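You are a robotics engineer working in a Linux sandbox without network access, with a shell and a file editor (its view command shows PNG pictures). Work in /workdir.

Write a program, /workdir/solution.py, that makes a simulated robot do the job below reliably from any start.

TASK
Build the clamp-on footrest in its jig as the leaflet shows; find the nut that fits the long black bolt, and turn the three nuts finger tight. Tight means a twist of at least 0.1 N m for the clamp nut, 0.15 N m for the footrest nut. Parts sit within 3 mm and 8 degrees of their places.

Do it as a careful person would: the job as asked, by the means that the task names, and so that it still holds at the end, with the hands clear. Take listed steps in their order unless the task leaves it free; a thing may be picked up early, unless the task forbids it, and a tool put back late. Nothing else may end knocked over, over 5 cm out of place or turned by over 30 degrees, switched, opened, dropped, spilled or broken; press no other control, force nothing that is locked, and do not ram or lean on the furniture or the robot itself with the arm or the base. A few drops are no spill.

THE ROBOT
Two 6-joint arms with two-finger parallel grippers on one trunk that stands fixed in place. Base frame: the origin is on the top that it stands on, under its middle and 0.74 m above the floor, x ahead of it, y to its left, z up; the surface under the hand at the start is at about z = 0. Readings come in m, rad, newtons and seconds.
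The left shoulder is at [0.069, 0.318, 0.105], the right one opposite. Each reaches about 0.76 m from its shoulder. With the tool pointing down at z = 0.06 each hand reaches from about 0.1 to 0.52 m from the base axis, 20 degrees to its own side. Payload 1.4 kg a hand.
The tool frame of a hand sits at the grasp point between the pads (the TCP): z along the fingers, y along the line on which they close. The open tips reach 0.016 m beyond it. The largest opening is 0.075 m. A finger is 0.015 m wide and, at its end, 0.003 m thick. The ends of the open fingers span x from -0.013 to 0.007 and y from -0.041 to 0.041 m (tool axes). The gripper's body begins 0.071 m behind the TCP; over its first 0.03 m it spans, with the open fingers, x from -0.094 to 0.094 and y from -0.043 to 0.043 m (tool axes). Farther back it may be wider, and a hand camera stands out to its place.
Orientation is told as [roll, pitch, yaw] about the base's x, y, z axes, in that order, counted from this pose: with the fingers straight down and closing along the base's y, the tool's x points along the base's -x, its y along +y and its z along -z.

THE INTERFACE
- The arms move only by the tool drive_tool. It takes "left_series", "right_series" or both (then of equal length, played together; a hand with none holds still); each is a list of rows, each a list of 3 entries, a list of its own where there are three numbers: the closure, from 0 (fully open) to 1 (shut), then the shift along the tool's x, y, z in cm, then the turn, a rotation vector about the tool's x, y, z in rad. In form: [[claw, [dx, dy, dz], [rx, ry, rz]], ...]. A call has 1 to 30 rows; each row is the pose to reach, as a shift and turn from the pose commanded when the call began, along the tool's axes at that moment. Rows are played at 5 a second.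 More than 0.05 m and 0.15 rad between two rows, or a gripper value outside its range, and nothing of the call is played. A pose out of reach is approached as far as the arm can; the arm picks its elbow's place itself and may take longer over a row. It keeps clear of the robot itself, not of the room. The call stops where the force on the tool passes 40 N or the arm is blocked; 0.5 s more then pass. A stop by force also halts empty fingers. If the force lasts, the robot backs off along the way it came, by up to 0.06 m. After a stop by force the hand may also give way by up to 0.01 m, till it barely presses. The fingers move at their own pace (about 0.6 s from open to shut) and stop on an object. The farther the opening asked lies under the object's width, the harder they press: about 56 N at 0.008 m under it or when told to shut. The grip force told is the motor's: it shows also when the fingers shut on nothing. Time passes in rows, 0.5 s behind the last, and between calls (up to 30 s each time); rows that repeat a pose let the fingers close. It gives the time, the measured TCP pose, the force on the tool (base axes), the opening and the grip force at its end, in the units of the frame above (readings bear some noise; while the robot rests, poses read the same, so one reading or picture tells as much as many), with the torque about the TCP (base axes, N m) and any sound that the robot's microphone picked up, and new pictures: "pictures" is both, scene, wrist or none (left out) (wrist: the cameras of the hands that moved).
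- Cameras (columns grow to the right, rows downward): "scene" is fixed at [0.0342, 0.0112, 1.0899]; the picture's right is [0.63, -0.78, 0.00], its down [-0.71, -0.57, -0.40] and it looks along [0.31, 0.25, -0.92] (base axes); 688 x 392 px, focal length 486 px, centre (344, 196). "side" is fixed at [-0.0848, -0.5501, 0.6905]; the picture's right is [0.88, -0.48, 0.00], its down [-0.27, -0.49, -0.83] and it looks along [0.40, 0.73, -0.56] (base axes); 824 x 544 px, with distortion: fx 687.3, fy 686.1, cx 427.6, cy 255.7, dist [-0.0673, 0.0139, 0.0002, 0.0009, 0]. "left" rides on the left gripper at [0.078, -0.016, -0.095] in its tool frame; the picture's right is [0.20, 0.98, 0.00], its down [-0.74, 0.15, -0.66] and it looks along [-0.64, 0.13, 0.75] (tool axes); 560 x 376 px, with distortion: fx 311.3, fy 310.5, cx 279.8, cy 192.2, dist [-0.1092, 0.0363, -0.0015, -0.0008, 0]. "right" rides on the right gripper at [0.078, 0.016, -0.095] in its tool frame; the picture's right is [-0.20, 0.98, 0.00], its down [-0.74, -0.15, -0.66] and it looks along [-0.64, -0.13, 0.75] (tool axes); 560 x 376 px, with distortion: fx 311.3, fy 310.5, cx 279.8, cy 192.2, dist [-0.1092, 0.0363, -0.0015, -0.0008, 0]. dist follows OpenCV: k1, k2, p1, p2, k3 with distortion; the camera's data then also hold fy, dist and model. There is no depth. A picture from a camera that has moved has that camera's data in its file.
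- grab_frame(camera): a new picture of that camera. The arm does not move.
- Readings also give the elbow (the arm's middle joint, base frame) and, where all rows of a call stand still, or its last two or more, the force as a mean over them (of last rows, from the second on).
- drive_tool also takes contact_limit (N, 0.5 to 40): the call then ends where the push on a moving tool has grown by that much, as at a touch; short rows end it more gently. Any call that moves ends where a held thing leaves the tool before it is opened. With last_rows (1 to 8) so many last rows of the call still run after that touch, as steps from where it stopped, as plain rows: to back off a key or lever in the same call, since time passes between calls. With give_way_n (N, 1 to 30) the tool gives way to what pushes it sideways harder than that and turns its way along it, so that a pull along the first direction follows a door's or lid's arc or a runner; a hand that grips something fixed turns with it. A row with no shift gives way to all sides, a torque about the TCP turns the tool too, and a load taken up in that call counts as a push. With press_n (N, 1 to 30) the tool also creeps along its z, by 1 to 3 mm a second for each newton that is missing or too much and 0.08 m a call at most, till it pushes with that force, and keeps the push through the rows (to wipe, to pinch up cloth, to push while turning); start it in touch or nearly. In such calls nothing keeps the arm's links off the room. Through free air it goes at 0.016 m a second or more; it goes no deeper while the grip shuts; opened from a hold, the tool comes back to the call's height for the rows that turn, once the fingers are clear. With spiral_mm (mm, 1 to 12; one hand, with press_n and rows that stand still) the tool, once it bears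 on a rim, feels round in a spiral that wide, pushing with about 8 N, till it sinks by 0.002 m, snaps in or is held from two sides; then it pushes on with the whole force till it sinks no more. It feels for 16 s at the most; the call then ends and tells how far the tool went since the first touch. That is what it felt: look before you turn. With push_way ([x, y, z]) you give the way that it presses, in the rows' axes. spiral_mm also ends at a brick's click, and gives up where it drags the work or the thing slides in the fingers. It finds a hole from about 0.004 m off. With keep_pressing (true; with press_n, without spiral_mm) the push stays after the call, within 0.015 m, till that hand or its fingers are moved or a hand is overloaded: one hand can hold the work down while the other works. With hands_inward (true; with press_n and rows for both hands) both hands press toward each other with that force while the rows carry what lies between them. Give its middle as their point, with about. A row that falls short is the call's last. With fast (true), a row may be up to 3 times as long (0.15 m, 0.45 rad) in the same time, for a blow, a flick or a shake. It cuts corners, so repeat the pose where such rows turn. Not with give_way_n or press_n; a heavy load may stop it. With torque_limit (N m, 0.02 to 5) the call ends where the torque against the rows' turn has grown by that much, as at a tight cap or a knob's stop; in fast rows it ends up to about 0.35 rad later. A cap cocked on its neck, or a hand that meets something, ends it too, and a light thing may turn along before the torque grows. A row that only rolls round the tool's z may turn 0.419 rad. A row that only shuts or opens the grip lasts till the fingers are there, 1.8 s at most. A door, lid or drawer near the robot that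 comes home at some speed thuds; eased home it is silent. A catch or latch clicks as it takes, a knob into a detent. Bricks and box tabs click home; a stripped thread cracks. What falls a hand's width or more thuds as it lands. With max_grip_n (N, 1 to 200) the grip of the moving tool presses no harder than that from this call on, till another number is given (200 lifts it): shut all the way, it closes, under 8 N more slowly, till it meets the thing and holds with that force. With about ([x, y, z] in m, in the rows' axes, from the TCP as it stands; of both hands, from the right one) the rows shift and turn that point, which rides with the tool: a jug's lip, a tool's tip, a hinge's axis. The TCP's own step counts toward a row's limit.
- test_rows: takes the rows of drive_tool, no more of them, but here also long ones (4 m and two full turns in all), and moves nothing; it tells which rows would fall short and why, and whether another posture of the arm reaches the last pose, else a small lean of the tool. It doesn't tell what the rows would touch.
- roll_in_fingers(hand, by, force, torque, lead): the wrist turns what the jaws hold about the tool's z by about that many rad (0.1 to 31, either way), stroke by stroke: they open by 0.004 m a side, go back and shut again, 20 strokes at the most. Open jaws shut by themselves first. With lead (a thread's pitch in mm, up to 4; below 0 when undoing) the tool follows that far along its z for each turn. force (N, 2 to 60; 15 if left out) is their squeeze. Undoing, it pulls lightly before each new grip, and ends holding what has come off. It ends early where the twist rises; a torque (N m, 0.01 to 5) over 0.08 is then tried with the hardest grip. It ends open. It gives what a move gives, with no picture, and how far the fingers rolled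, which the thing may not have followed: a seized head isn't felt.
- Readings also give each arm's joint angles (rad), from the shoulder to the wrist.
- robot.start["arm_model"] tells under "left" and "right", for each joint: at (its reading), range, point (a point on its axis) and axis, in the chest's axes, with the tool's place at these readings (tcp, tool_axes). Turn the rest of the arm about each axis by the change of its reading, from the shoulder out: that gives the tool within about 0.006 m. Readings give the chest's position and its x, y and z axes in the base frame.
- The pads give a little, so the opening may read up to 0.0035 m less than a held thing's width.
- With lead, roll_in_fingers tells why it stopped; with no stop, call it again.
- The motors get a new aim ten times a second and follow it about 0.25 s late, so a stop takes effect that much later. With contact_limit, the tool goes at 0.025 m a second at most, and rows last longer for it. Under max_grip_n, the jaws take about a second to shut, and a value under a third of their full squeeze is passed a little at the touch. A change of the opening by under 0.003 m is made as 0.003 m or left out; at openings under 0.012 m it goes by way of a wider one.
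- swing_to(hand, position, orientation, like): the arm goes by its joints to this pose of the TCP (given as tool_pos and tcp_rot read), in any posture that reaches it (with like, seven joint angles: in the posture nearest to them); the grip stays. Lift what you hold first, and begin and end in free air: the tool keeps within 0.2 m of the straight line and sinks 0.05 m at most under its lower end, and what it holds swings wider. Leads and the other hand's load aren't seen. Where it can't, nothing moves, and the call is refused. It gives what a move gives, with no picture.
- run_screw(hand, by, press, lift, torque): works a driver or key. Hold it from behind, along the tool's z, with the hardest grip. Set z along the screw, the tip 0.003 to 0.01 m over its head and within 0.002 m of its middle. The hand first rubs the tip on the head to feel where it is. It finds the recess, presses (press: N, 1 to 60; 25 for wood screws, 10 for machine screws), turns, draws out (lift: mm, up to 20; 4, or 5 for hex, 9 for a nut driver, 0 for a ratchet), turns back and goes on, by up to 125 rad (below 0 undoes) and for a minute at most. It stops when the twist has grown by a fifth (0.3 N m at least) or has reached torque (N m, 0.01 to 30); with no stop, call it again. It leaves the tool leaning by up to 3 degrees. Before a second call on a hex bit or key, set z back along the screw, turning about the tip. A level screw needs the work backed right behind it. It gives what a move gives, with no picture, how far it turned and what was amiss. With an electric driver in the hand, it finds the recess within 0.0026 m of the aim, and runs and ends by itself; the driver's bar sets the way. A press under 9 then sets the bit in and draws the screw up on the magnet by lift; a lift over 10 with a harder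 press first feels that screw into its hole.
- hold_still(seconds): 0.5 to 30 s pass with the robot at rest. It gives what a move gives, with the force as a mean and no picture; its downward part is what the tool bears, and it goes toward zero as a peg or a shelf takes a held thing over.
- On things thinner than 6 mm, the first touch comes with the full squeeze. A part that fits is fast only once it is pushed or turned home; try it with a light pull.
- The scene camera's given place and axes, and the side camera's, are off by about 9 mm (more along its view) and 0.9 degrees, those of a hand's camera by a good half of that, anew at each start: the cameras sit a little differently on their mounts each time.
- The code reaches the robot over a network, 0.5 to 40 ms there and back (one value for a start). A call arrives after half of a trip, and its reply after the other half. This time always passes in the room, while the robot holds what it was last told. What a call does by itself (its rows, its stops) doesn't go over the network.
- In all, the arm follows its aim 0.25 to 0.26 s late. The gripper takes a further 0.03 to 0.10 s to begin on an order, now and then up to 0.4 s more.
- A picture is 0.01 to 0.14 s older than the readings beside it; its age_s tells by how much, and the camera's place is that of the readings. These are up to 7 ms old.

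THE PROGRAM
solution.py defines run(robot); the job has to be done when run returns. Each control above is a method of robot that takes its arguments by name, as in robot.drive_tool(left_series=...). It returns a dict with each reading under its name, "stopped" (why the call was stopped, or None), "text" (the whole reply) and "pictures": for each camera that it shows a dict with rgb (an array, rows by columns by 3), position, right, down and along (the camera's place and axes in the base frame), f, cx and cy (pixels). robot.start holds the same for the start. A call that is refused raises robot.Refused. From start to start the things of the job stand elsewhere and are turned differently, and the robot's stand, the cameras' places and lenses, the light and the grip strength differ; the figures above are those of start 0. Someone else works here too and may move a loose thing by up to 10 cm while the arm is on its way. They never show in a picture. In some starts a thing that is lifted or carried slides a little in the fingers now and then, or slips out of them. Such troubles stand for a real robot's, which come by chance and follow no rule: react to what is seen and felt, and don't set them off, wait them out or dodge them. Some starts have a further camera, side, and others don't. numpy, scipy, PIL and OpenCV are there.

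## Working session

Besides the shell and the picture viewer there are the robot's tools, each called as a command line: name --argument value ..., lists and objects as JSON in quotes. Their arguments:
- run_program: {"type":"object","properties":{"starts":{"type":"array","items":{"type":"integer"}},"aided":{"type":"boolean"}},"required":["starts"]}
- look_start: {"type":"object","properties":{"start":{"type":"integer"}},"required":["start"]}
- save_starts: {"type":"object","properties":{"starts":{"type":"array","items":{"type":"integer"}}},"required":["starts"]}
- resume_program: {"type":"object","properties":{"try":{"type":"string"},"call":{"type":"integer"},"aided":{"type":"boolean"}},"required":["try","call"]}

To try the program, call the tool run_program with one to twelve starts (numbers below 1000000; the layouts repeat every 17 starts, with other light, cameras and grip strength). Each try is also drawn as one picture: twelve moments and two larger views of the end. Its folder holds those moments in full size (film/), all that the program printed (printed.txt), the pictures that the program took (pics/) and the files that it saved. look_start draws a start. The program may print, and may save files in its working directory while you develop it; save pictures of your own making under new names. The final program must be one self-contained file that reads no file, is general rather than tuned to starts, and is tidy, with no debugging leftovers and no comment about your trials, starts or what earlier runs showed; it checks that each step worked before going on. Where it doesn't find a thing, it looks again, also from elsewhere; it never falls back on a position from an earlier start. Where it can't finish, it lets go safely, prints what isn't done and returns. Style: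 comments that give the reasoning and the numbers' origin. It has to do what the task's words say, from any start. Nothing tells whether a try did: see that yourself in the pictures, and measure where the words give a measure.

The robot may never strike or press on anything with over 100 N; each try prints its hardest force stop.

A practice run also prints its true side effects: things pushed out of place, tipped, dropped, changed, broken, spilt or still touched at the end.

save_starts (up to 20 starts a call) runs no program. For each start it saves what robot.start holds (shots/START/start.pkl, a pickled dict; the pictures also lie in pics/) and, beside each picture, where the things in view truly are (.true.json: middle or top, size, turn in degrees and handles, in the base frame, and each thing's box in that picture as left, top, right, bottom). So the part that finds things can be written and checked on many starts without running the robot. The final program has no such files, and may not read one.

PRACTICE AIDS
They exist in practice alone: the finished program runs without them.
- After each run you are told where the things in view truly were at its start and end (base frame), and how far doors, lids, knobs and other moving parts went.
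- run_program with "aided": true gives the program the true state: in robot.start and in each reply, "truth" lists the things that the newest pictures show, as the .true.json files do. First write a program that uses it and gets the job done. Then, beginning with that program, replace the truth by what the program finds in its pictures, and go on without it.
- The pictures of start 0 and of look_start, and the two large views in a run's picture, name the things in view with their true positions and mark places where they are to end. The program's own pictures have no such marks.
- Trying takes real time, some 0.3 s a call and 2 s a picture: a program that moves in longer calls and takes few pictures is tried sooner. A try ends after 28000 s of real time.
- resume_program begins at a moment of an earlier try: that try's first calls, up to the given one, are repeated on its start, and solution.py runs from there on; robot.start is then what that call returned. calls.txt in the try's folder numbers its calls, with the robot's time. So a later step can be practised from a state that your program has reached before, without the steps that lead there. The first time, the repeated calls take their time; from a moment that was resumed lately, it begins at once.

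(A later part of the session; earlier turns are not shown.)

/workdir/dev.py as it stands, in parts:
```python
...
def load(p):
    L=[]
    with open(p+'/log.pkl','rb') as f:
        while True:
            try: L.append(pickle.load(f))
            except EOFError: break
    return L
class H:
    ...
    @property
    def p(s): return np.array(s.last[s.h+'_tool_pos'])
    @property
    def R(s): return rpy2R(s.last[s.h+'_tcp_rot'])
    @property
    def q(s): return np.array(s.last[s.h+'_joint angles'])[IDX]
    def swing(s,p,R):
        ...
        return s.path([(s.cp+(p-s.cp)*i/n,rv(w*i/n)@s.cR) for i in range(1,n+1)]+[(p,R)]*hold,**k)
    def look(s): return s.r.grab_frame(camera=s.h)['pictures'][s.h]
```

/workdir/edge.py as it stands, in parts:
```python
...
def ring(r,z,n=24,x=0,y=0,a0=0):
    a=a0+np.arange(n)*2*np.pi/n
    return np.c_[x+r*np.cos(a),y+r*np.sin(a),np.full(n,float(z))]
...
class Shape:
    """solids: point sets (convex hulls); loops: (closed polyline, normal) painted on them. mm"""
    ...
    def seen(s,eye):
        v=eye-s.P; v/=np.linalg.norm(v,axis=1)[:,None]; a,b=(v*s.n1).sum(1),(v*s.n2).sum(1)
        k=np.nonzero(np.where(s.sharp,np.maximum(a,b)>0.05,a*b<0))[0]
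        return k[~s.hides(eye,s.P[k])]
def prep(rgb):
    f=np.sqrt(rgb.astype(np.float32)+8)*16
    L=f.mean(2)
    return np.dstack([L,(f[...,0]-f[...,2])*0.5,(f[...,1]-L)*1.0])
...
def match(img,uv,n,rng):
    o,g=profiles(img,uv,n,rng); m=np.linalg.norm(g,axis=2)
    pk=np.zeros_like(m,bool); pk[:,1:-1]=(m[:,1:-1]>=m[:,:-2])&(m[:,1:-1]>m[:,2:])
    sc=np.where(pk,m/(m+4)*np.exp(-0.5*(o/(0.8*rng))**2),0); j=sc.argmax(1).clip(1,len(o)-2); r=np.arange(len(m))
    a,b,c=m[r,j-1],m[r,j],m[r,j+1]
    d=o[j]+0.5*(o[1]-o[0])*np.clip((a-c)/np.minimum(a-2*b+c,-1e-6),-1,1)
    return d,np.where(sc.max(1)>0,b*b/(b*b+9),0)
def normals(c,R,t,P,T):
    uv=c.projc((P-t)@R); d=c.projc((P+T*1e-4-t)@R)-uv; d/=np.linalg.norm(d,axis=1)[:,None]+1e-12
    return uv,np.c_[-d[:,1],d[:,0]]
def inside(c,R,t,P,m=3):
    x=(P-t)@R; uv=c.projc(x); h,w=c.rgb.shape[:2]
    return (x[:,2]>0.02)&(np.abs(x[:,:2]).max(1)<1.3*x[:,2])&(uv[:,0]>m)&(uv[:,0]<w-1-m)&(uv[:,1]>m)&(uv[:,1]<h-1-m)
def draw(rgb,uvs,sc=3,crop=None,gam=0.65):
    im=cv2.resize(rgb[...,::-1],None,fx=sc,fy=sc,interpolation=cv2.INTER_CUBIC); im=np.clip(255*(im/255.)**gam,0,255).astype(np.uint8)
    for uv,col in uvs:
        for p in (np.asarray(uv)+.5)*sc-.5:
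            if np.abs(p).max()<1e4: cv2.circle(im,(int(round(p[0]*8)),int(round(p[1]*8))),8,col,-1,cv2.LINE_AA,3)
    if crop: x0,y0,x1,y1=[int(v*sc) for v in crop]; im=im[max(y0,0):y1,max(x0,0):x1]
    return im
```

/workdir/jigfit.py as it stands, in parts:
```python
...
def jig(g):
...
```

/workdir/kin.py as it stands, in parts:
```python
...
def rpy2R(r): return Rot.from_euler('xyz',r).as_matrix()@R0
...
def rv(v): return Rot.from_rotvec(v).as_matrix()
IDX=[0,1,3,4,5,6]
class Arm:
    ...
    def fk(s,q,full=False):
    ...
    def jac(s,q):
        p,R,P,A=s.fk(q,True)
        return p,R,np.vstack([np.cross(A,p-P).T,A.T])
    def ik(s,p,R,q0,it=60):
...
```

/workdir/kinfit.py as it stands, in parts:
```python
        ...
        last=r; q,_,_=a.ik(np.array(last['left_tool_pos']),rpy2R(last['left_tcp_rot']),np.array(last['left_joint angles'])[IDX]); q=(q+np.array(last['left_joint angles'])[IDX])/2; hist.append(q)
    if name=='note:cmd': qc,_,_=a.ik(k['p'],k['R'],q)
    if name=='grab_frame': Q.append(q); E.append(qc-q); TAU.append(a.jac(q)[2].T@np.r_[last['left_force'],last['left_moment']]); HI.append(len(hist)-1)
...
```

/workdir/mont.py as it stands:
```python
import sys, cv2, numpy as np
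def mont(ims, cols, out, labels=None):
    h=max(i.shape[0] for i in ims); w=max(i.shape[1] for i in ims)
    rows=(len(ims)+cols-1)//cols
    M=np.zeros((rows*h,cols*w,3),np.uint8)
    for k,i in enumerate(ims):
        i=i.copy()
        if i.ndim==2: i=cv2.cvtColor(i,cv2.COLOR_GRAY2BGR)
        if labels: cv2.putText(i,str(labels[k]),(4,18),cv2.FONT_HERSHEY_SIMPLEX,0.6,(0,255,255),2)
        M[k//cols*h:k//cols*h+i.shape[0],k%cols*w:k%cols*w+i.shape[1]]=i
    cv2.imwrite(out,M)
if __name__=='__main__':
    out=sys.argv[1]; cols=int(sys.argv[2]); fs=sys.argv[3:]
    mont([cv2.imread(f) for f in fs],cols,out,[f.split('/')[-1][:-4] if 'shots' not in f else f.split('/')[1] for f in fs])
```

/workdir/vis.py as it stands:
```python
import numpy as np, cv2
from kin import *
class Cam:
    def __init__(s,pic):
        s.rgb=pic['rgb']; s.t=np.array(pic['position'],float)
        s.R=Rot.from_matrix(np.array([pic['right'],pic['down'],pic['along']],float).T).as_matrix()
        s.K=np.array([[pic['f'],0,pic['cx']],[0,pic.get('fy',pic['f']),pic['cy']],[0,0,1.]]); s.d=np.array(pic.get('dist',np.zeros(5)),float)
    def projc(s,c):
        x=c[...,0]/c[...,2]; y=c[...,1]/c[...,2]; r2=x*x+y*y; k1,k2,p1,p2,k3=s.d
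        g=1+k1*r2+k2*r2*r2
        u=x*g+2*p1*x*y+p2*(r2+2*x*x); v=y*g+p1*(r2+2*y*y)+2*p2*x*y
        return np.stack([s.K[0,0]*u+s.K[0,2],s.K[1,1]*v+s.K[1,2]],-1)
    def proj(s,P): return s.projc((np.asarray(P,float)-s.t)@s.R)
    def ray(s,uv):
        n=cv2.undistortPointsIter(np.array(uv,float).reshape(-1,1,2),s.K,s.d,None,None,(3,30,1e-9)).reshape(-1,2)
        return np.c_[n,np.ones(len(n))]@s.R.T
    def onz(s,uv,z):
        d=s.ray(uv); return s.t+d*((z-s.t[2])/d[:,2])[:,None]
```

```bash
cd /workdir; cat > off.py <<'E'
# offline helpers
from dev import *
from edge import *
from mont import mont
from scipy.optimize import least_squares
import jigfit
np.set_printoptions(precision=2,suppress=True,linewidth=200)
GJ={'a': 63.67, 'b': 72.15, 'h': 11.11, 'sa': 55.96, 'sb': 64.5, 'sr': 4.29, 'sh': 14.42, 'hy': -44.54, 'pr': 17.9, 'ph': 45.8, 'hr': 17.99, 'hz': 53.3, 'hir': 12.86, 'hfr': 11.42, 'hfz': 45.68, 'uy': 27.46, 'cb1': 60.93, 'cb0': 58.39, 'cw': 19.99, 'cz': 33.34, 'ci': 46.07, 'csi': 14.52, 'csz': 32.54, 'fb1': 29.03, 'fb0': 25.4, 'fw': 8.89, 'fz': 35.33, 'fi': 15.5, 'fsi': 4.34, 'fsz': 32.4}
CT=np.array([78.4,-16.3,-95.1,-599.7,-487.5,1302.])/1000
def views(run,cam='left'):
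    L=load(run); a=Arm(L[0][2],cam); out=[]; tag=None; qs=[]; s=np.zeros(6)
    for name,k,r in L:
        if cam+'_joint angles' in r:
            last=r; q0=np.array(r[cam+'_joint angles'])[IDX]; q,_,_=a.ik(np.array(r[cam+'_tool_pos']),rpy2R(r[cam+'_tcp_rot']),q0); q=(q+q0)/2
            if qs: s=np.clip(s+(q-qs[-1])/0.005,-1,1)
            qs.append(q)
        if name.startswith('note:') and name!='note:cmd': tag=name[5:]
        if name=='grab_frame' and k['camera']==cam:
            c=Cam(r['pictures'][cam]); c.q=q; c.tag=tag; c.s=s; c.width=last[cam+'_width']; c.img=prep(c.rgb); out.append(c)
    return a,out
def campose(a,q,x,s=0):
    p,R=a.fk(q+x[:6]+(x[15:21]*s if len(x)>15 else 0)); return R@rv(x[9:12])@rv(CT[3:]),p+R@(CT[:3]+x[6:9])
def edata(c,R,t,sh,rng,fm):
    k=sh.seen(t); k=k[inside(c,R,t,sh.P[k])]
    uv,n=normals(c,R,t,sh.P[k],sh.T[k]); ok=~fm[uv[:,1].astype(int),uv[:,0].astype(int)]; k,uv,n=k[ok],uv[ok],n[ok]
    if len(k)==0: return k,uv,n,np.zeros(0),np.zeros(0)
    d,w=match(c.img,uv,n,rng); return k,uv,n,d,w
def jpose(c,R,t,P,uv,n):
    return np.array([((c.projc((P-t-e[:3])@(rv(e[3:])@R))-uv)*n).sum(1)/1e-6 for e in np.eye(6)*1e-6]).T
def track(c,R,t,sh,fm,rngs=(10,8,6,4,3,3,2,2)):
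    for rng in rngs:
        k,uv,n,d,w=edata(c,R,t,sh,rng,fm); J=jpose(c,R,t,sh.P[k],uv,n); x=np.zeros(6)
        for it in range(5):
            ww=w/(1+((d-J@x)/(rng/4))**2); Hh=J.T@(J*ww[:,None]); x=np.linalg.solve(Hh+np.diag([1e5]*3+[1e4]*3),J.T@(ww*d))
        R=rv(x[3:])@R; t=t+x[:3]
    return R,t,Hh,np.median(np.abs(d[w>0.5]))
E
cat > t.py <<'E'
from off import *
a,V=views('runs/004_start2'); sh=Shape(*jigfit.jig(GJ))
fm=ndi.binary_dilation(np.max([c.rgb.max(2) for c in V],0)<120,iterations=5)
x=np.r_[-0.,-12.1,8.4,-84.5,60.2,95.2,0.2,-2.3,0.9,5.9,-1.5,0.1,367.1,138.9,11.2]/1000
VJ=[c for c in V if c.tag=='jig']
for c in VJ:
    R,t=campose(a,c.q,x); Rj=rv([0,0,x[14]]); c.Rj,c.tj,c.H,m=track(c,Rj.T@R,Rj.T@(t-[x[12],x[13],0]),sh,fm)
def res(x):
    r=[]; Rj=rv([0,0,x[14]])
    for c in VJ:
        R,t=campose(a,c.q,x,c.s); e=np.r_[c.tj-Rj.T@(t-[x[12],x[13],0]),Rot.from_matrix(c.Rj@(Rj.T@R).T).as_rotvec()]
        c.e=e; C=np.linalg.inv(c.H)*4+np.diag([0.0003]*3+[0.001]*3)**2; r+=list(np.linalg.solve(np.linalg.cholesky(C),e))
    return np.r_[r,x[0]/0.001,x[:6]/0.1,x[6:9]/0.005,x[9:12]/0.01,x[15:]/0.01]
for x0 in(x,np.r_[x,np.zeros(6)]):
    s=least_squares(res,x0,x_scale=0.01); print(s.cost,s.x*1000); res(s.x); print('rms',np.array([c.e for c in VJ]).std(0)*1000); print('sd',np.sqrt(np.diag(np.linalg.inv(s.jac.T@s.jac)))*1000)
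print(np.mean([np.sqrt(np.diag(np.linalg.inv(c.H)*4)) for c in VJ],0)*1000)
pickle.dump((s.x,fm),open('v/cal2.pkl','wb'))
E
python3 t.py
```

```text
63.310558248132985 [ -0.    -8.08   5.35 -86.24  59.79  96.76  -0.24  -2.36   1.61   4.24  -0.93   0.2  368.18 137.92   8.86]
rms [0.42 0.41 0.5  2.16 1.73 2.66]
sd [1.   1.3  2.08 1.44 0.73 9.86 0.26 1.19 0.32 0.8  0.81 9.66 0.33 0.39 2.25]
33.21554873755399 [  0.    -5.53   3.01 -85.97  58.97  96.01  -0.25  -2.36   1.41   4.95  -1.27   0.21 368.48 137.46   5.43  -2.2   -0.15  -0.7   -1.02  -1.14  -2.4 ]
rms [0.38 0.33 0.38 2.06 1.6  1.49]
sd [1.   1.62 2.77 1.83 0.77 9.91 0.26 1.19 0.41 0.82 0.83 9.66 0.41 0.41 2.33 0.34 0.34 0.33 0.39 0.46 1.  ]
[0.64 0.64 0.58 3.08 3.19 1.93]
```

```bash
cd /workdir; cat >> off.py <<'E'
def fitshape(V,build,G,pose,fm,free=None,rngs=(8,8,6,5,4,3,3,2,2,2,2,2),pfree=(1,1,0,0,0,1),step=1.0,cs=(0.0006,0.002)):
    """V: cams with .R,.t ; pose=(R,t) of the object"""
    G=dict(G); keys=list(G) if free is None else free; Ro,to=pose; dc=[np.zeros(6) for c in V]
    def verts(g): S,L=build(g); return np.vstack(list(S)+[l[0] for l in L])*MM
    for it,rng in enumerate(rngs):
        sh=Shape(*build(G),step=step); dP=[(sh.pts(verts({**G,kk:G[kk]+1e-3}))-sh.P) for kk in keys]; D=[]; nk=len(keys); N=nk+6+6*len(V); out=[]
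        for i,c in enumerate(V):
            Rc=rv(dc[i][3:])@c.R; tc=c.t+dc[i][:3]; R=Ro.T@Rc; t=Ro.T@(tc-to)
            k,uv,n,d,w=edata(c,R,t,sh,rng,fm(c) if callable(fm) else fm); out.append(uv)
            if len(k)<5: continue
            J=np.zeros((len(k),N)); P=sh.P[k]@Ro.T+to
            if nk: J[:,:nk]=np.array([((c.projc((sh.P[k]+q[k]-t)@R)-uv)*n).sum(1)/1e-3 for q in dP]).T
            J[:,nk:nk+6]=np.array([((c.projc(((P-to)@rv(e[3:]).T+to+e[:3]-tc)@Rc)-uv)*n).sum(1)/1e-6 for e in np.eye(6)*1e-6]).T
            J[:,nk+6+6*i:nk+12+6*i]=jpose(c,Rc,tc,P,uv,n); D.append((J,d,w))
        J,d,w=[np.concatenate(z) for z in zip(*D)]; x=np.zeros(N)
        pr=np.r_[np.full(nk,1e6 if it<3 else 3.),np.where(pfree,[1e4]*3+[10]*3,1e14),np.tile([1/cs[0]**2]*3+[1/cs[1]**2]*3,len(V))*2]; x0=np.r_[np.zeros(nk+6),-np.concatenate(dc)]
        for _ in range(4):
            ww=w/(1+((d-J@x)/(rng/4))**2); x=np.linalg.solve(J.T@(J*ww[:,None])+np.diag(pr),J.T@(ww*d)+pr*x0)
        for kk,v in zip(keys,x): G[kk]+=v
        Ro=rv(x[nk+3:nk+6])@Ro; to=to+x[nk:nk+3]
        for i in range(len(V)): dc[i]=dc[i]+x[nk+6+6*i:][:6]
    print({k:round(float(v),2) for k,v in G.items()},'t',to*1000,'rpy',np.degrees(Rot.from_matrix(Ro).as_euler('xyz')),'med',np.median(np.abs(d[w>.5])).round(2))
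    return G,(Ro,to),out
def crops(V,uvs,size=240,n=3):
    o=[]
    for c,uv in zip(V,uvs):
        if len(uv)<10: continue
        m=(uv.max(0)+uv.min(0))/2; r=(uv.max(0)-uv.min(0)).max()/2+6
        o.append((-r,cv2.resize(draw(c.rgb,[(uv,(0,0,255))],size/2/r,(m[0]-r,m[1]-r,m[0]+r,m[1]+r)),(size,size))))
    o.sort(key=lambda a:a[0]); return [a[1] for a in o[:n]]
E
cat > t.py <<'E'
from off import *
a,V=views('runs/004_start2'); x,fm=pickle.load(open('v/cal2.pkl','rb'))
for c in V: c.R,c.t=campose(a,c.q,x,c.s)
def near(p,dm): return [c for c in V if np.linalg.norm(c.t-p)<dm and inside(c,c.R,c.t,np.array([p]),15)[0] and not fm[tuple(c.proj(p).astype(int)[::-1])]]
UP=(0,0,1)
def nut(g): return [cyl(g['fr'],0,g['fh']),cyl(g['hr'],g['fh'],g['h'],6)],[(ring(g['r'],g['h']),UP)]
def washer(g): return [cyl(g['R'],0,g['h'],32)],[(ring(g['r'],g['h']),UP)]
def saddle(g): return [box(-g['a'],g['a'],-g['b'],g['b'],0,g['h'])],[(ring(g['r'],g['h'],x=s*g['d']),UP) for s in(1,-1)]
def bracket(g):
    an=np.linspace(-np.pi/2,np.pi/2,13); e=np.c_[np.cos(an),np.sin(an)]*g['b']; o=np.vstack([e+[g['x1'],0],-e-[g['x1'],0]])
    return [np.vstack([np.c_[o,np.full(26,z)] for z in(0,g['h'])])],[(ring(g['R'],g['h'],x=g['h2']),UP),(ring(g['r'],g['h'],x=g['h1']),UP),(ring(g['r'],g['h'],x=g['h0']),UP)]
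def rubber(g): return [cyl(g['R'],0,g['h'],32)],[(ring(g['r'],g['h']),UP)]
def tube(g): return [cyl(g['R'],-g['l'],g['l'],32)[:,[2,0,1]],cyl(g['R2'],-g['l2'],g['l2'],32)[:,[2,0,1]]],[]
def Z(d): return rv([0,0,np.radians(d)])
ims=[]
for nm,b,G,R,p,dm,pf in[
 ('brass',nut,dict(fr=9,fh=1.5,hr=7.5,h=11,r=4),Z(143),(0.165,-0.003,0),0.25,None),
 ('brass',nut,dict(fr=9,fh=1.5,hr=7.5,h=11,r=4),Z(7),(0.274,0.21,0),0.25,None),
 ('fit',nut,dict(fr=13,fh=2,hr=10.5,h=14,r=6),Z(32),(0.434,-0.106,0),0.3,None),
 ('over',nut,dict(fr=15,fh=2,hr=12.5,h=15,r=8),Z(-50),(0.313,0.005,0),0.22,None),
 ('under',nut,dict(fr=11.5,fh=2,hr=9.5,h=13,r=5),Z(-70),(0.313,-0.055,0),0.22,None),
 ('washer',washer,dict(R=16,h=3,r=7),Z(0),(0.435,-0.028,0),0.25,(1,1,0,0,0,0)),
 ('saddle',saddle,dict(a=29,b=11,h=14,r=4.7,d=19),Z(-88),(0.466,0.082,0),0.25,None),
 ('bracket',bracket,dict(b=15,x1=45.5,h=6,R=7,r=4.8,h2=45.5,h1=-7.5,h0=-45.5),Z(-79)@rv([0,0.1,0]),(0.231,0.045,0.006),0.25,(1,1,1,1,1,1)),
 ('rubber',rubber,dict(R=17,h=72,r=7),Z(0),(0.177,0.221,0),0.3,(1,1,0,0,0,0)),
 ('tube',tube,dict(R=14,l=52,R2=13.9,l2=55),Z(86),(0.416,0.323,0.014),0.33,None)]:
    p=np.array(p); W=near(p,dm); print(nm,len(W),end=' ')
    G,pose,uvs=fitshape(W,b,G,(R,p),fm,pfree=pf or(1,1,0,0,0,1)); ims+=crops(W,uvs,n=2)
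mont(ims,7,'v/a.png')
E
python3 t.py
```

```text
brass 7 {'fr': 9.78, 'fh': 0.65, 'hr': 8.15, 'h': 9.39, 'r': 4.48} t [168.06  -4.55  -0.  ] rpy [ -0.     0.   144.68] med 0.58
brass 5 {'fr': 8.02, 'fh': 1.44, 'hr': 8.32, 'h': 10.55, 'r': 4.41} t [278.27 212.12   0.  ] rpy [0.   0.   3.67] med 0.56
fit 8 {'fr': 12.34, 'fh': 3.24, 'hr': 11.55, 'h': 13.7, 'r': 6.14} t [ 435.   -107.65    0.  ] rpy [-0.   -0.   15.85] med 0.58
over 7 {'fr': 14.43, 'fh': 3.0, 'hr': 12.27, 'h': 15.27, 'r': 8.2} t [313.75   4.9   -0.  ] rpy [ -0.     0.   -44.44] med 0.64
under 7 {'fr': 11.73, 'fh': -0.05, 'hr': 9.48, 'h': 12.13, 'r': 5.01} t [314.06 -54.89  -0.  ] rpy [  0.     0.   -61.36] med 0.5
washer 11 {'R': 15.44, 'h': 4.2, 'r': 7.15} t [433.51 -26.38   0.  ] rpy [-0.  0. -0.] med 0.66
saddle 13 {'a': 30.25, 'b': 10.2, 'h': 13.18, 'r': 3.21, 'd': 18.69} t [466.08  84.62  -0.  ] rpy [ -0.    -0.   -87.72] med 0.1
bracket 7 {'b': 15.9, 'x1': 44.63, 'h': 4.39, 'R': 6.02, 'r': 4.14, 'h2': 47.49, 'h1': -8.1, 'h0': -45.0} t [230.44  45.96   8.85] rpy [ -4.67   5.3  -80.36] med 0.67
rubber 5 {'R': 16.38, 'h': 72.66, 'r': 7.38} t [173.47 221.25  -0.  ] rpy [ 0. -0. -0.] med 0.58
tube 7 {'R': 12.52, 'l': 52.32, 'R2': 12.52, 'l2': 54.6} t [421.07 325.78  14.  ] rpy [ 0.   -0.   86.73] med 0.2
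```

View /workdir/v/a.png

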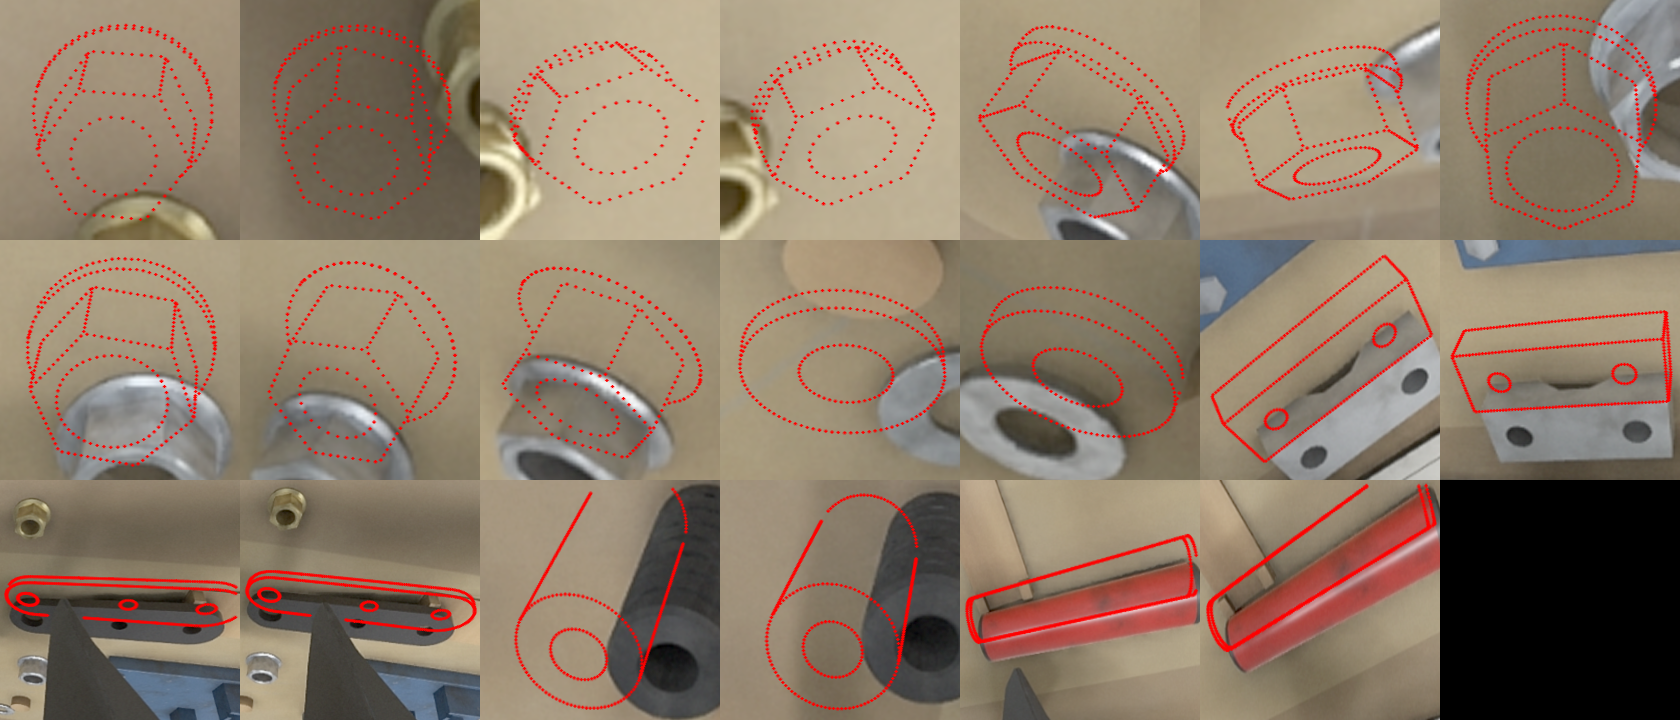

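```bash
cd /workdir; python3 - <<'E'
s=open('t.py').read()
s=s.replace("    G,pose,uvs=fitshape(W,b,G,(R,p),fm","""    sh=Shape(*b(G),step=1.5); g=np.arange(-30,31,1.)*MM; D=np.stack(np.meshgrid(g,g,[0]),-1).reshape(-1,3); sc=0
    for c in W:
        k=sh.seen(R.T@(c.t-p)); P=sh.P[k]@R.T+p; uv,n=normals(c,c.R,c.t,P,sh.T[k]@R.T)
        gx,gy=[cv2.Sobel(cv2.GaussianBlur(c.img,(0,0),1),cv2.CV_32F,*d)/8 for d in((1,0),(0,1))]; gx[fm]=0; gy[fm]=0
        U=c.proj(P[None]+D[:,None]).round().astype(int); u=U[...,0].clip(0,559); v=U[...,1].clip(0,375)
        m=np.linalg.norm(gx[v,u]*n[:,0,None]+gy[v,u]*n[:,1,None],axis=-1); sc=sc+(m/(m+4)).mean(1)
    p0=p; p=p+D[sc.argmax()]
    G,pose,uvs=fitshape(W,b,G,(R,p),fm""").replace("n=2)","n=2); print('     shift',(pose[1]-p0)*1000)").replace("pfree=pf","rngs=(4,4,3,3,3,2,2,2,2,2,2,2),pfree=pf")
open('partfit.py','w').write(s)
E
python3 partfit.py
```

```text
brass 7 {'fr': 8.86, 'fh': 1.81, 'hr': 7.44, 'h': 11.05, 'r': 4.29} t [185.23  -0.87  -0.  ] rpy [  0.    0.  151.6] med 0.36
     shift [20.23  2.13 -0.  ]
brass 5 {'fr': 8.56, 'fh': -0.13, 'hr': 6.92, 'h': 11.01, 'r': 4.45} t [294.13 214.12  -0.  ] rpy [-0.    0.    0.79] med 0.49
     shift [20.13  4.12 -0.  ]
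fit 8 {'fr': 12.93, 'fh': 1.81, 'hr': 11.33, 'h': 14.05, 'r': 6.99} t [ 455.88 -102.45   -0.  ] rpy [-0.    0.   45.91] med 0.29
     shift [21.88  3.55 -0.  ]
over 7 {'fr': 15.05, 'fh': 0.05, 'hr': 12.78, 'h': 13.4, 'r': 8.4} t [334.28   8.59   0.  ] rpy [ -0.    -0.   -53.41] med 0.31
     shift [21.28  3.59  0.  ]
under 7 {'fr': 11.52, 'fh': 1.66, 'hr': 9.48, 'h': 13.03, 'r': 6.26} t [334.47 -51.25  -0.  ] rpy [  0.    -0.   -71.62] med 0.31
     shift [21.47  3.75 -0.  ]
washer 11 {'R': 16.07, 'h': 2.5, 'r': 7.53} t [457.17 -24.36  -0.  ] rpy [-0. -0. -0.] med 0.21
     shift [22.17  3.64 -0.  ]
saddle 13 {'a': 29.1, 'b': 11.11, 'h': 13.93, 'r': 4.32, 'd': 19.02} t [486.92  86.99  -0.  ] rpy [  0.    -0.   -87.72] med 0.11
     shift [20.92  4.99 -0.  ]
bracket 7 {'b': 15.01, 'x1': 45.54, 'h': 5.94, 'R': 7.36, 'r': 4.49, 'h2': 45.58, 'h1': -7.46, 'h0': -45.5} t [251.03  48.33   5.6 ] rpy [  0.87   5.46 -78.99] med 0.1
     shift [20.03  3.33 -0.4 ]
rubber 5 {'R': 17.02, 'h': 68.98, 'r': 7.45} t [196.4  225.44  -0.  ] rpy [-0.  0. -0.] med 0.11
     shift [19.4   4.44 -0.  ]
tube 7 {'R': 13.72, 'l': 52.03, 'R2': 13.69, 'l2': 54.68} t [434.82 327.87  14.  ] rpy [ 0.   -0.   86.47] med 0.21
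     shift [18.82  4.87 -0.  ]
```

View /workdir/v/a.png

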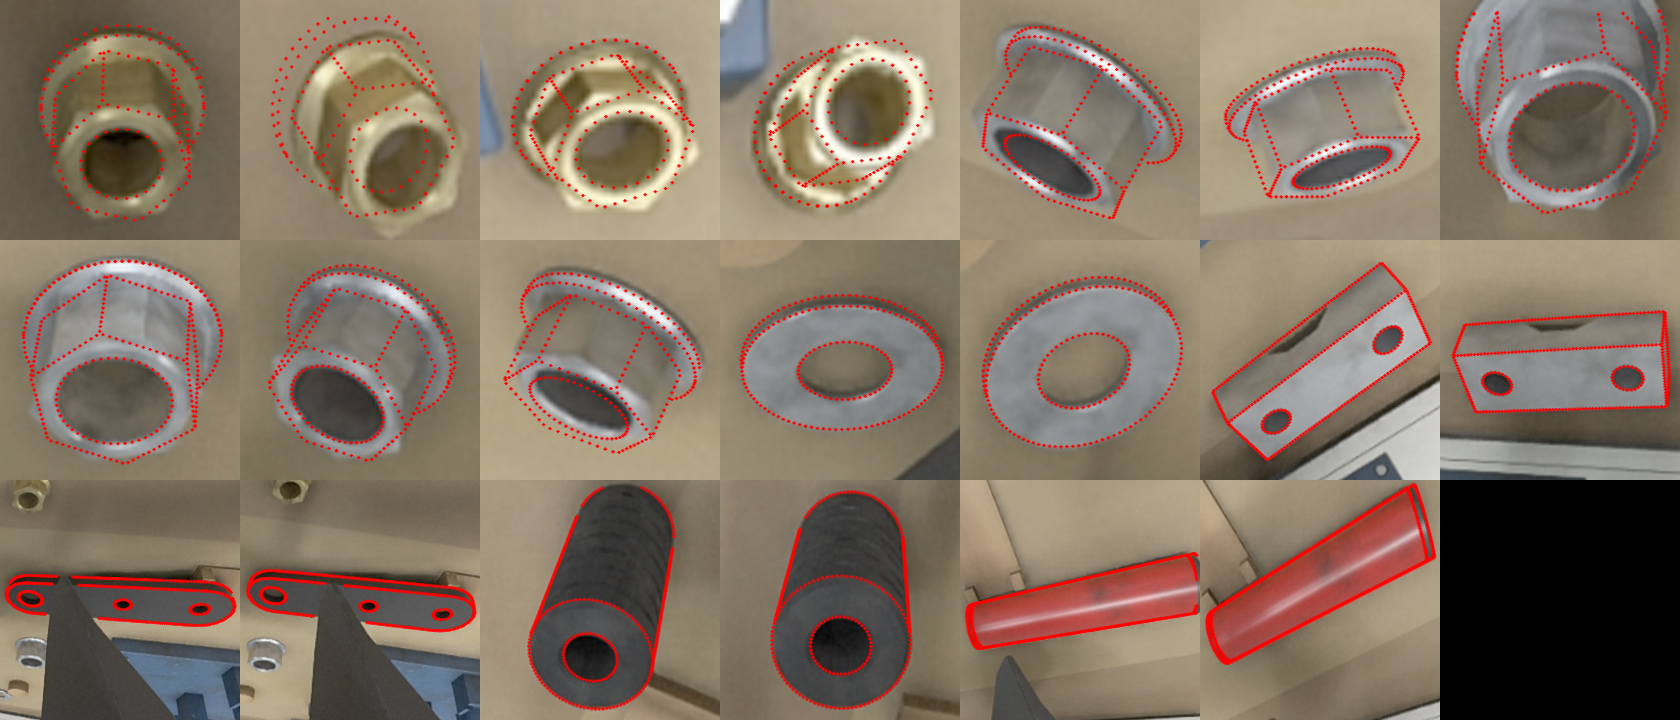

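```bash
cd /workdir; cat > shapes.py <<'E'
from off import *
UP=(0,0,1)
def nut(g): return [cyl(g['fr'],0,g['fh']),cyl(g['hr'],g['fh'],g['h'],6)],[(ring(g['r'],g['h']),UP)]
def washer(g): return [cyl(g['R'],0,g['h'],32)],[(ring(g['r'],g['h']),UP)]
def saddle(g): return [box(-g['a'],g['a'],-g['b'],g['b'],0,g['h'])],[(ring(g['r'],g['h'],x=s*g['d']),UP) for s in(1,-1)]
def bracket(g):
    an=np.linspace(-np.pi/2,np.pi/2,13); e=np.c_[np.cos(an),np.sin(an)]*g['b']; o=np.vstack([e+[g['x1'],0],-e-[g['x1'],0]])
    return [np.vstack([np.c_[o,np.full(26,z)] for z in(0,g['h'])])],[(ring(g['R'],g['h'],x=g['h2']),UP),(ring(g['r'],g['h'],x=g['h1']),UP),(ring(g['r'],g['h'],x=g['h0']),UP)]
def rubber(g): return [cyl(g['R'],0,g['h'],32)],[(ring(g['r'],g['h']),UP)]
def tube(g): return [cyl(g['R'],-g['l'],g['l'],32)[:,[2,0,1]],cyl(g['R2'],-g['l2'],g['l2'],32)[:,[2,0,1]]],[]
def Z(d): return rv([0,0,np.radians(d)])
E
cat > t.py <<'E'
from shapes import *
a,V=views('runs/004_start2'); x,fm=pickle.load(open('v/cal2.pkl','rb'))
for c in V: c.R,c.t=campose(a,c.q,x,c.s)
O=[(jigfit.jig,GJ,rv([0,0,x[14]]),(x[12],x[13],0),None),
 (washer,dict(R=16.07,h=3,r=7.5),Z(0),(0.4572,-0.0244,0),(0.435,-0.028)),
 (saddle,dict(a=29.1,b=11.1,h=14,r=4.35,d=19),Z(-87.7),(0.4869,0.087,0),(0.466,0.082)),
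 (bracket,dict(b=15,x1=45.5,h=6,R=7.4,r=4.5,h2=45.5,h1=-7.5,h0=-45.5),Z(-79)@rv([0.01,0.095,0]),(0.251,0.0483,0.0056),(0.231,0.045)),
 (rubber,dict(R=17,h=72,r=7.45),Z(0),(0.1964,0.2254,-0.002),(0.177,0.221)),
 (tube,dict(R=14,l=52,R2=13.9,l2=55),Z(86.5),(0.4348,0.3279,0.014),(0.416,0.323))]
M=[]
for j,(b,G,Ro,to,_) in enumerate(O):
    sh=Shape(*b(G),step=2 if j==0 else 1.5); to=np.array(to)
    for c in V:
        R,t=Ro.T@c.R,Ro.T@(c.t-to)
        if np.linalg.norm(t)>0.33: continue
        k,uv,n,d,w=edata(c,R,t,sh,4,fm)
        if len(k)<0.7*len(sh.seen(t)): continue
        R,t,Hh,m=track(c,R,t,sh,fm,(6,5,4,3,3,2,2))
        if m<0.3: M.append((j,c,R,t,Hh))
print([sum(m[0]==j for m in M) for j in range(6)])
def res(y,mode):
    r=[]; E=[]
    for j,c,Rm,tm,Hh in M:
        R,t=campose(a,c.q,np.r_[y[:15],y[15:21]],c.s); Rb=rv([y[24],y[25],0]); t=Rb@(t-[0.06,0.3,0])+[0.06,0.3,0]+y[21:24]; R=Rb@R
        o=y[26+6*j:][:6]; Ro=rv(o[3:])@O[j][2]; to=np.array(O[j][3])*[1,1,0]+[0,0,max(O[j][3][2],0)]+o[:3]
        R,t=Ro.T@R,Ro.T@(t-to); e=np.r_[tm-t,Rot.from_matrix(Rm@R.T).as_rotvec()]
        C=np.linalg.inv(Hh/4+np.diag([1e3]*3+[10]*3))+np.diag([0.0004]*3+[0.0015]*3)**2; r+=list(np.linalg.solve(np.linalg.cholesky(C),e))
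    for j in range(6):
        o=y[26+6*j:][:6]; r+=list(o[2:5]/(1e-5 if j!=3 else np.array([0.002,0.05,0.05])))+[o[5]/0.2]
        if O[j][4]: r+=list((np.array(O[j][3][:2])+o[:2]-O[j][4])/0.0004)
    return np.r_[r,y[:6]/0.1,y[6:9]/0.005,y[9:12]/0.01,y[12:15],y[15:21]/0.01,y[21:23]/0.05,y[23]/(0.05 if mode>0 else 1e-6),y[24:26]/(0.05 if mode>1 else 1e-6)]
for mode in(0,1,2):
    s=least_squares(res,np.r_[x,np.zeros(5+36)],args=(mode,),x_scale=0.01,loss='soft_l1'); y=s.x*1000
    print(mode,round(s.cost,1),len(s.fun),'off',y[:6],'cam',y[6:12],'bl',y[15:21],'base',y[21:26],'jig',y[26:32]+np.r_[x[12:14]*1000,0,0,0,x[14]*1000])
E
python3 t.py
```

```text
[22, 19, 24, 11, 5, 5]
0 131.0 576 off [  5.9   -6.08   3.01 -84.95  59.51  98.55] cam [-0.18 -2.2   1.21  5.44 -1.09  0.3 ] bl [-2.39 -0.43 -0.73 -1.37 -1.09 -3.4 ] base [-19.01  -2.91   0.     0.    -0.  ] jig [348.25 132.94   0.    -0.     0.     1.06]
1 128.1 576 off [  5.61  -4.51   8.74 -91.8   59.39  98.14] cam [-0.12 -2.3   1.63  5.34 -1.23  0.33] bl [-2.37 -0.48 -0.63 -1.22 -1.2  -3.34] base [-19.15  -2.87   2.35   0.    -0.  ] jig [348.39 132.86   0.     0.     0.     1.02]
2 123.2 576 off [  5.33   1.39   7.78 -91.87  58.64  98.54] cam [-0.29 -2.18  1.43  5.97 -0.41  0.3 ] bl [-2.47 -0.37 -0.5  -1.09 -1.35 -3.19] base [-18.81  -2.93   1.85  -0.59  -6.25] jig [348.36 132.74   0.     0.    -0.     1.37]
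```

```bash
cd /workdir; cat > t.py <<'E'
from shapes import *
a,V=views('runs/003_start2'); ims=[]
for c in [V[-6],V[-4],V[-1]]:
    im=draw(c.rgb,[],2,None,0.45)[240:]
    print(c.width); ims.append(im)
im=np.hstack([ims[0][:,:1060],ims[2][:,330:830]])
cv2.imwrite('v/a.png',im)
L=load('runs/004_start2'); ims=[]
for n,k,r in L:
    if n=='grab_frame' and k['camera']=='side':
        c=Cam(r['pictures']['side']); u=c.proj([0.3,0.04,0.22]); ims.append(draw(c.rgb,[],2,(u[0]-95,u[1]-95,u[0]+95,u[1]+95),0.5))
mont(ims[:2]+ims[3:],5,'v/b.png')
E
python3 t.py
```

```text
0.075
0.037
0.0
```

View /workdir/v/a.png

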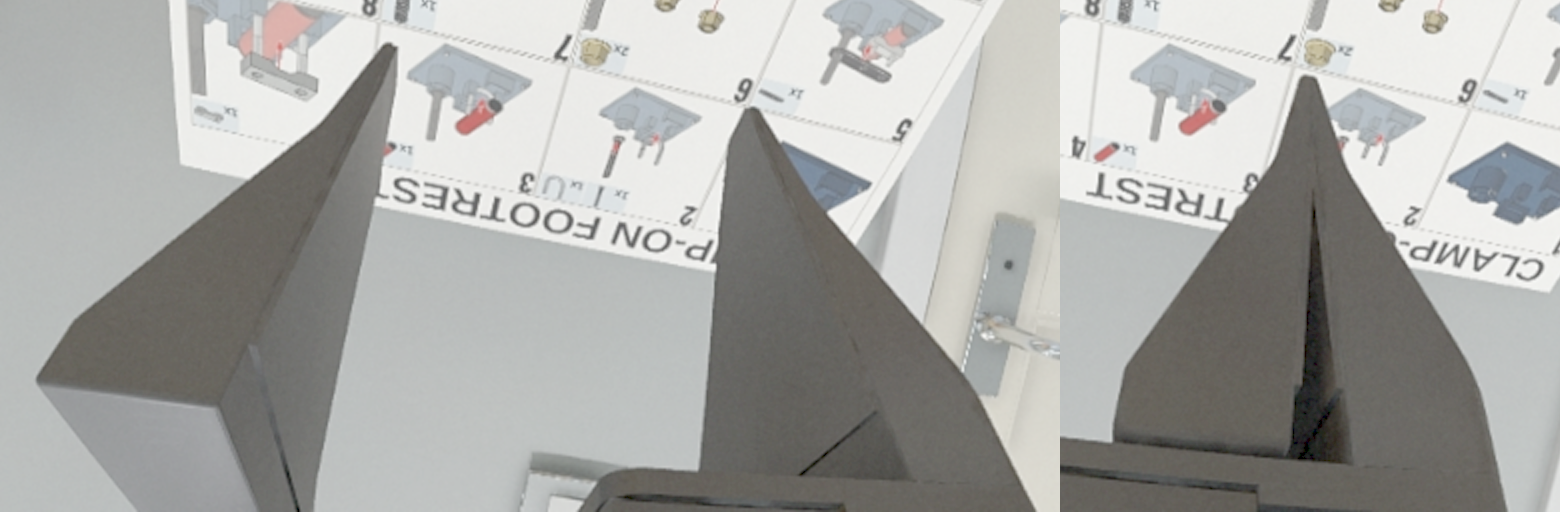

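View /workdir/v/b.png

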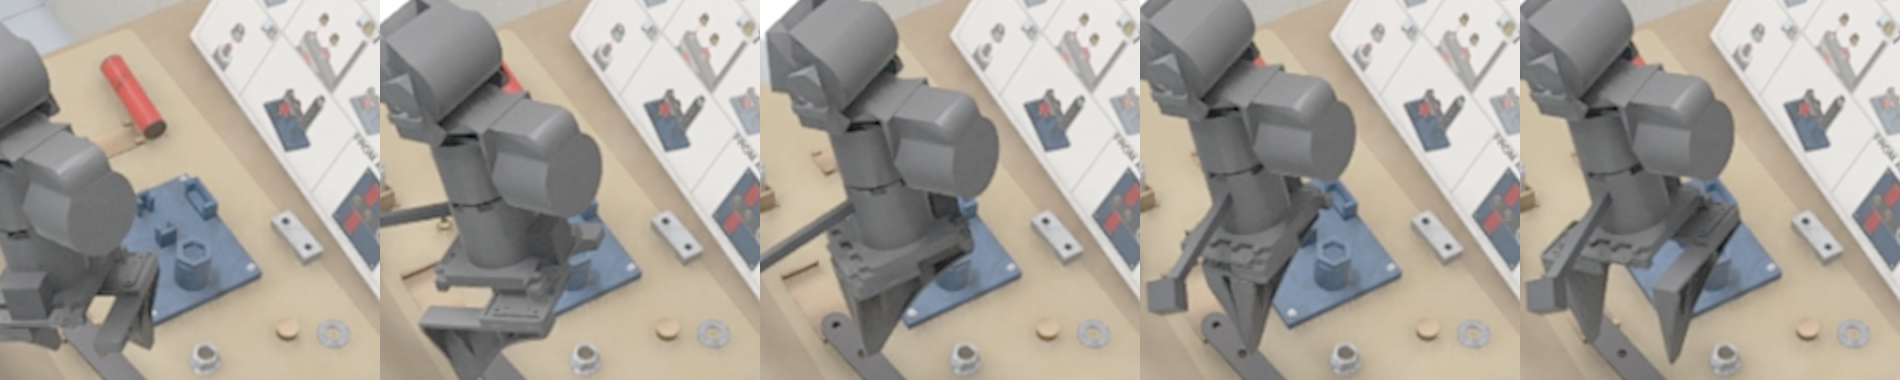

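```bash
cd /workdir; cat > t.py <<'E'
from shapes import *
a,V=views('runs/003_start2'); c=V[-1]
m=np.array([-0.12,-2.3,1.63,5.34,-1.23,0.33])/1000
def U(p,cl=0): return np.array([(p[0]-730*cl+.5)/2-.5,(p[1]+240+.5)/2-.5])
O=dict(tipo=[(-1,75,U((387,43))),(1,75,U((758,110))),(-1,0,U((1302,76),1)),(1,0,U((1316,77),1))],
 tipi=[(-1,75,U((397,46))),(1,75,U((747,108)))],
 tipfar=[(-1,75,U((396,72))),(1,75,U((728,147)))],
 knee=[(-1,75,U((318,127))),(1,75,U((826,212))),(-1,0,U((1277,160),1)),(1,0,U((1343,172),1))],
 corner=[(-1,75,U((75,320))),(1,75,U((965,372))),(-1,0,U((1127,367),1))],
 base=[(-1,75,U((38,379))),(-1,0,U((1114,432),1))],
 padend=[(-1,75,U((250,345))),(1,75,U((877,410))),(-1,0,U((1297,385),1))],
 basei=[(-1,75,U((218,406))),(-1,0,U((1290,452),1))])
def res(x):
    R=rv(m[3:]+x[3:6])@rv(CT[3:]); t=CT[:3]+m[:3]+x[:3]; r=[]
    for j,(k,o) in enumerate(O.items()):
        p=x[6+3*j:][:3]
        for s,w,uv in o: r+=list((c.projc((np.array([p[0],s*(w/2000+p[1]),p[2]])-t)@R)-uv)/(0.5 if 'tip' in k else 1.5))
        if k in('tipi','tipfar'): r.append(p[1]/0.0002)
    return np.r_[r,x[:3]/[0.0005,0.002,0.0005],x[3:6]/[0.002,0.002,0.01]]
s=least_squares(res,np.zeros(6+3*len(O)),x_scale=0.01); print(s.cost,s.x[:6]*1000)
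for j,k in enumerate(O): print(k,s.x[6+3*j:][:3]*1000)
R=rv(m[3:]+s.x[3:6])@rv(CT[3:]); t=CT[:3]+m[:3]+s.x[:3]; c.R,c.t=R,t
for nm,p,y in[('far edge L',(314,510),-37.5),('far edge L',(355,280),-37.5),('far edge R',(701,470),37.5),('far edge R',(715,300),37.5)]:
    d=c.ray(U(p))[0]; print(nm,(t+d*(y*MM-t[1])/d[1])*1000)
print(t*1000,Rot.from_matrix(R).as_rotvec()*1000)
E
python3 t.py
```

```text
200.94921029324905 [ -0.    -0.84  -0.    -2.84  -0.02 -14.73]
tipo [ 8.51  1.41 10.47]
tipi [ 7.35 -0.23 11.83]
tipfar [-1.93 -0.14 12.65]
knee [ 10.21   6.   -18.63]
corner [  4.11  24.97 -52.24]
base [  7.13  23.74 -63.59]
padend [  8.67   3.15 -56.29]
basei [  8.86   3.93 -64.47]
far edge L [-55.18 -37.5  -54.74]
far edge L [-28.66 -37.5  -19.49]
far edge R [-43.83  37.5  -44.46]
far edge R [-23.98  37.5  -15.7 ]
[ 78.28 -19.44 -93.47] [-600.99 -484.98 1287.26]
```

```bash
cd /workdir; cat > fingfit.py <<'E'
from shapes import *
G=dict(x0=7.5,z0=13,t0=1.5,xf0=-2.5,x1=9.5,z1=-18,t1=6,xf1=-26,g1=0.5,x2=8,z2=-52,t2=25,xf2=-53,g2=3,x3=8,z3=-64,t3=25,s=1000.)
def fing(g,w):
    x0,z0,t0,xf0,x1,z1,t1,xf1,g1,x2,z2,t2,xf2,g2,x3,z3,t3,sc=g.values()
    lv=[(x0,xf0,0,t0,z0),(x1,xf1,g1,t1,z1),(x2,xf2,g2,t2,z2),(x3,xf2-8,g2,t3,z3)]; S=[]
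    for s in(-1,1):
        q=[np.array([[x,s*(w/2*sc/1000+y),z] for x in(a,b) for y in(c,d)]) for a,b,c,d,z in lv]
        S+=[np.vstack(q[i:i+2]) for i in range(3)]
    return S
def outline(sh,c,R,t):
    k=sh.seen(t); v=t-sh.P[k]; k=k[(v*sh.n1[k]).sum(1)*(v*sh.n2[k]).sum(1)<0]; k=k[inside(c,R,t,sh.P[k])]
    uv,n=normals(c,R,t,sh.P[k],sh.T[k]); m=np.zeros((376,560),np.uint8)
    for i in range(0,len(sh.V),8):
        V=sh.V[i:i+8]; V=np.vstack([V]+[(V+np.roll(V,j,0))/2 for j in(1,2,4)]); cv2.fillConvexPoly(m,cv2.convexHull(c.projc((V-t)@R).astype(np.int32)),1)
    f=lambda p:m[p[:,1].astype(int).clip(0,375),p[:,0].astype(int).clip(0,559)]
    a,b=f(uv+5*n),f(uv-5*n); ok=((a==0)|(b==0))&(uv[:,1]<345)
    return k[ok],uv[ok],n[ok]
if __name__=='__main__':
    a,V=views('runs/003_start2'); W=[]
    def nominal(S,h):
        p=np.array(S[h+'_tool_pos']);R=rpy2R(S[h+'_tcp_rot']); c=Cam(S['pictures'][h]); return R.T@c.R,R.T@(c.t-p)
    SS=[pickle.load(open(f'shots/{s}/start.pkl','rb')) for s in range(17)]; NOM={}
    for h in('left','right'):
        N=[nominal(S,h) for S in SS]; NOM[h]=(Rot.from_matrix([n[0] for n in N]).mean().as_matrix(),np.mean([n[1] for n in N],0)); print(h,Rot.from_matrix(NOM[h][0]).as_rotvec()*1000,NOM[h][1]*1000,np.std([n[1] for n in N],0)*1000)
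    for c in V[-6:-1]: W.append((0,c,c.width*1000))
    M=[[*NOM['left']]]; MN=[NOM['left']]
    for S in SS:
        for h in('left','right'):
            c=Cam(S['pictures'][h]); c.img=prep(c.rgb); W.append((len(M),c,S[h+'_width']*1000)); M.append([*NOM[h]]); MN.append(NOM[h])
    g=np.arange(-10,10.1,1)*MM; D=np.stack(np.meshgrid(g,g,g),-1).reshape(-1,3); done=set()
    for j,c,w in W:
        if j in done: continue
        done.add(j); sh=Shape(fing(G,w),step=3); R,t=M[j]; k,uv,n=outline(sh,c,R,t)
        gx,gy=[cv2.Sobel(cv2.GaussianBlur(c.img[...,0],(0,0),1.5),cv2.CV_32F,*d)/8 for d in((1,0),(0,1))]
        U=c.projc((sh.P[k][None]-t-D[:,None])@R).round().astype(int); u=U[...,0].clip(0,559); v=U[...,1].clip(0,375)
        m=np.abs(gx[v,u]*n[:,0]+gy[v,u]*n[:,1]); M[j][1]=t+D[(m/(m+8)).mean(1).argmax()]
    keys=list(G); nk=len(keys)
    for it,rng in enumerate((6,6,5,5,4,4,3,3,3,3,3,2,2,2)):
        Dd=[];out=[]
        for j,c,w in W:
            sh=Shape(fing(G,w),step=1.5); R,t=M[j]; k,uv,n=outline(sh,c,R,t); d,ww=match(c.img,uv,n,rng); out.append(uv)
            J=np.zeros((len(k),nk+6*len(M)))
            J[:,:nk]=np.array([((c.projc((sh.pts(np.vstack(fing({**G,kk:G[kk]+1e-3},w))*MM)[k]-t)@R)-uv)*n).sum(1)/1e-3 for kk in keys]).T
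            J[:,nk+6*j:nk+6*j+6]=jpose(c,R,t,sh.P[k],uv,n); Dd.append((J,d,ww*(3 if j==0 else 1)))
        J,d,w=[np.concatenate(z) for z in zip(*Dd)]; x=np.zeros(J.shape[1])
        E=np.array([np.r_[m[1]-n[1],Rot.from_matrix(m[0]@n[0].T).as_rotvec()] for m,n in zip(M,MN)])
        pr=np.r_[np.full(nk-1,0.3),1e3,np.tile([1/0.003**2]*3+[1/0.005**2]*3,len(M))*2]; x0=np.r_[np.zeros(nk),-E.ravel()]
        for _ in range(4):
            ww=w/(1+((d-J@x)/(rng/3))**2); x=np.linalg.solve(J.T@(J*ww[:,None])+np.diag(pr),J.T@(ww*d)+pr*x0)
        for kk,v in zip(keys,x): G[kk]+=v
        for j,m in enumerate(M): y=x[nk+6*j:][:6]; m[0]=rv(y[3:])@m[0]; m[1]=m[1]+y[:3]
    print({k:round(float(v),2) for k,v in G.items()}); print([round(float(np.median(np.abs(z[1]))),2) for z in Dd]); print(E[[0,5]]*1000,E.mean(0)*1000,E.std(0)*1000)
    mont([draw(W[i][1].rgb,[(out[i],(0,0,255))],1.5,(0,120,560,376),0.5) for i in(0,2,4,8)],2,'v/a.png')
E
python3 fingfit.py
```

```text
left [-599.86 -487.72 1303.46] [ 77.69 -16.46 -94.83] [1.05 0.52 0.88]
right [-514.87 -632.16 1689.77] [ 77.89  16.06 -94.83] [0.17 0.21 0.17]
{'x0': 6.85, 'z0': 14.17, 't0': 2.98, 'xf0': -4.84, 'x1': 5.6, 'z1': -7.54, 't1': 7.0, 'xf1': -23.33, 'g1': 0.32, 'x2': 6.86, 'z2': -48.33, 't2': 22.33, 'xf2': -61.47, 'g2': 3.27, 'x3': 1.42, 'z3': -59.71, 't3': 29.37, 's': 999.99}
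[0.22, 0.26, 0.29, 0.3, 0.3, 0.22, 0.3, 0.25, 0.21, 0.18, 0.25, 0.29, 0.21, 0.23, 0.26, 0.27, 0.23, 0.2, 0.26, 0.22, 0.31, 0.47, 0.26, 0.23, 0.25, 0.21, 0.3, 0.28, 0.22, 0.51, 0.23, 0.25, 0.25, 0.29, 0.23, 0.22, 0.29, 0.32, 0.21]
[[ 0.77 -1.97  1.41  4.68  3.16  0.05]
 [ 0.7  -2.35  1.52  2.4   1.73 -1.8 ]] [ 0.01  0.15  0.02  0.52 -0.99 -0.75] [4.67 3.22 5.32 4.79 2.71 2.89]
```

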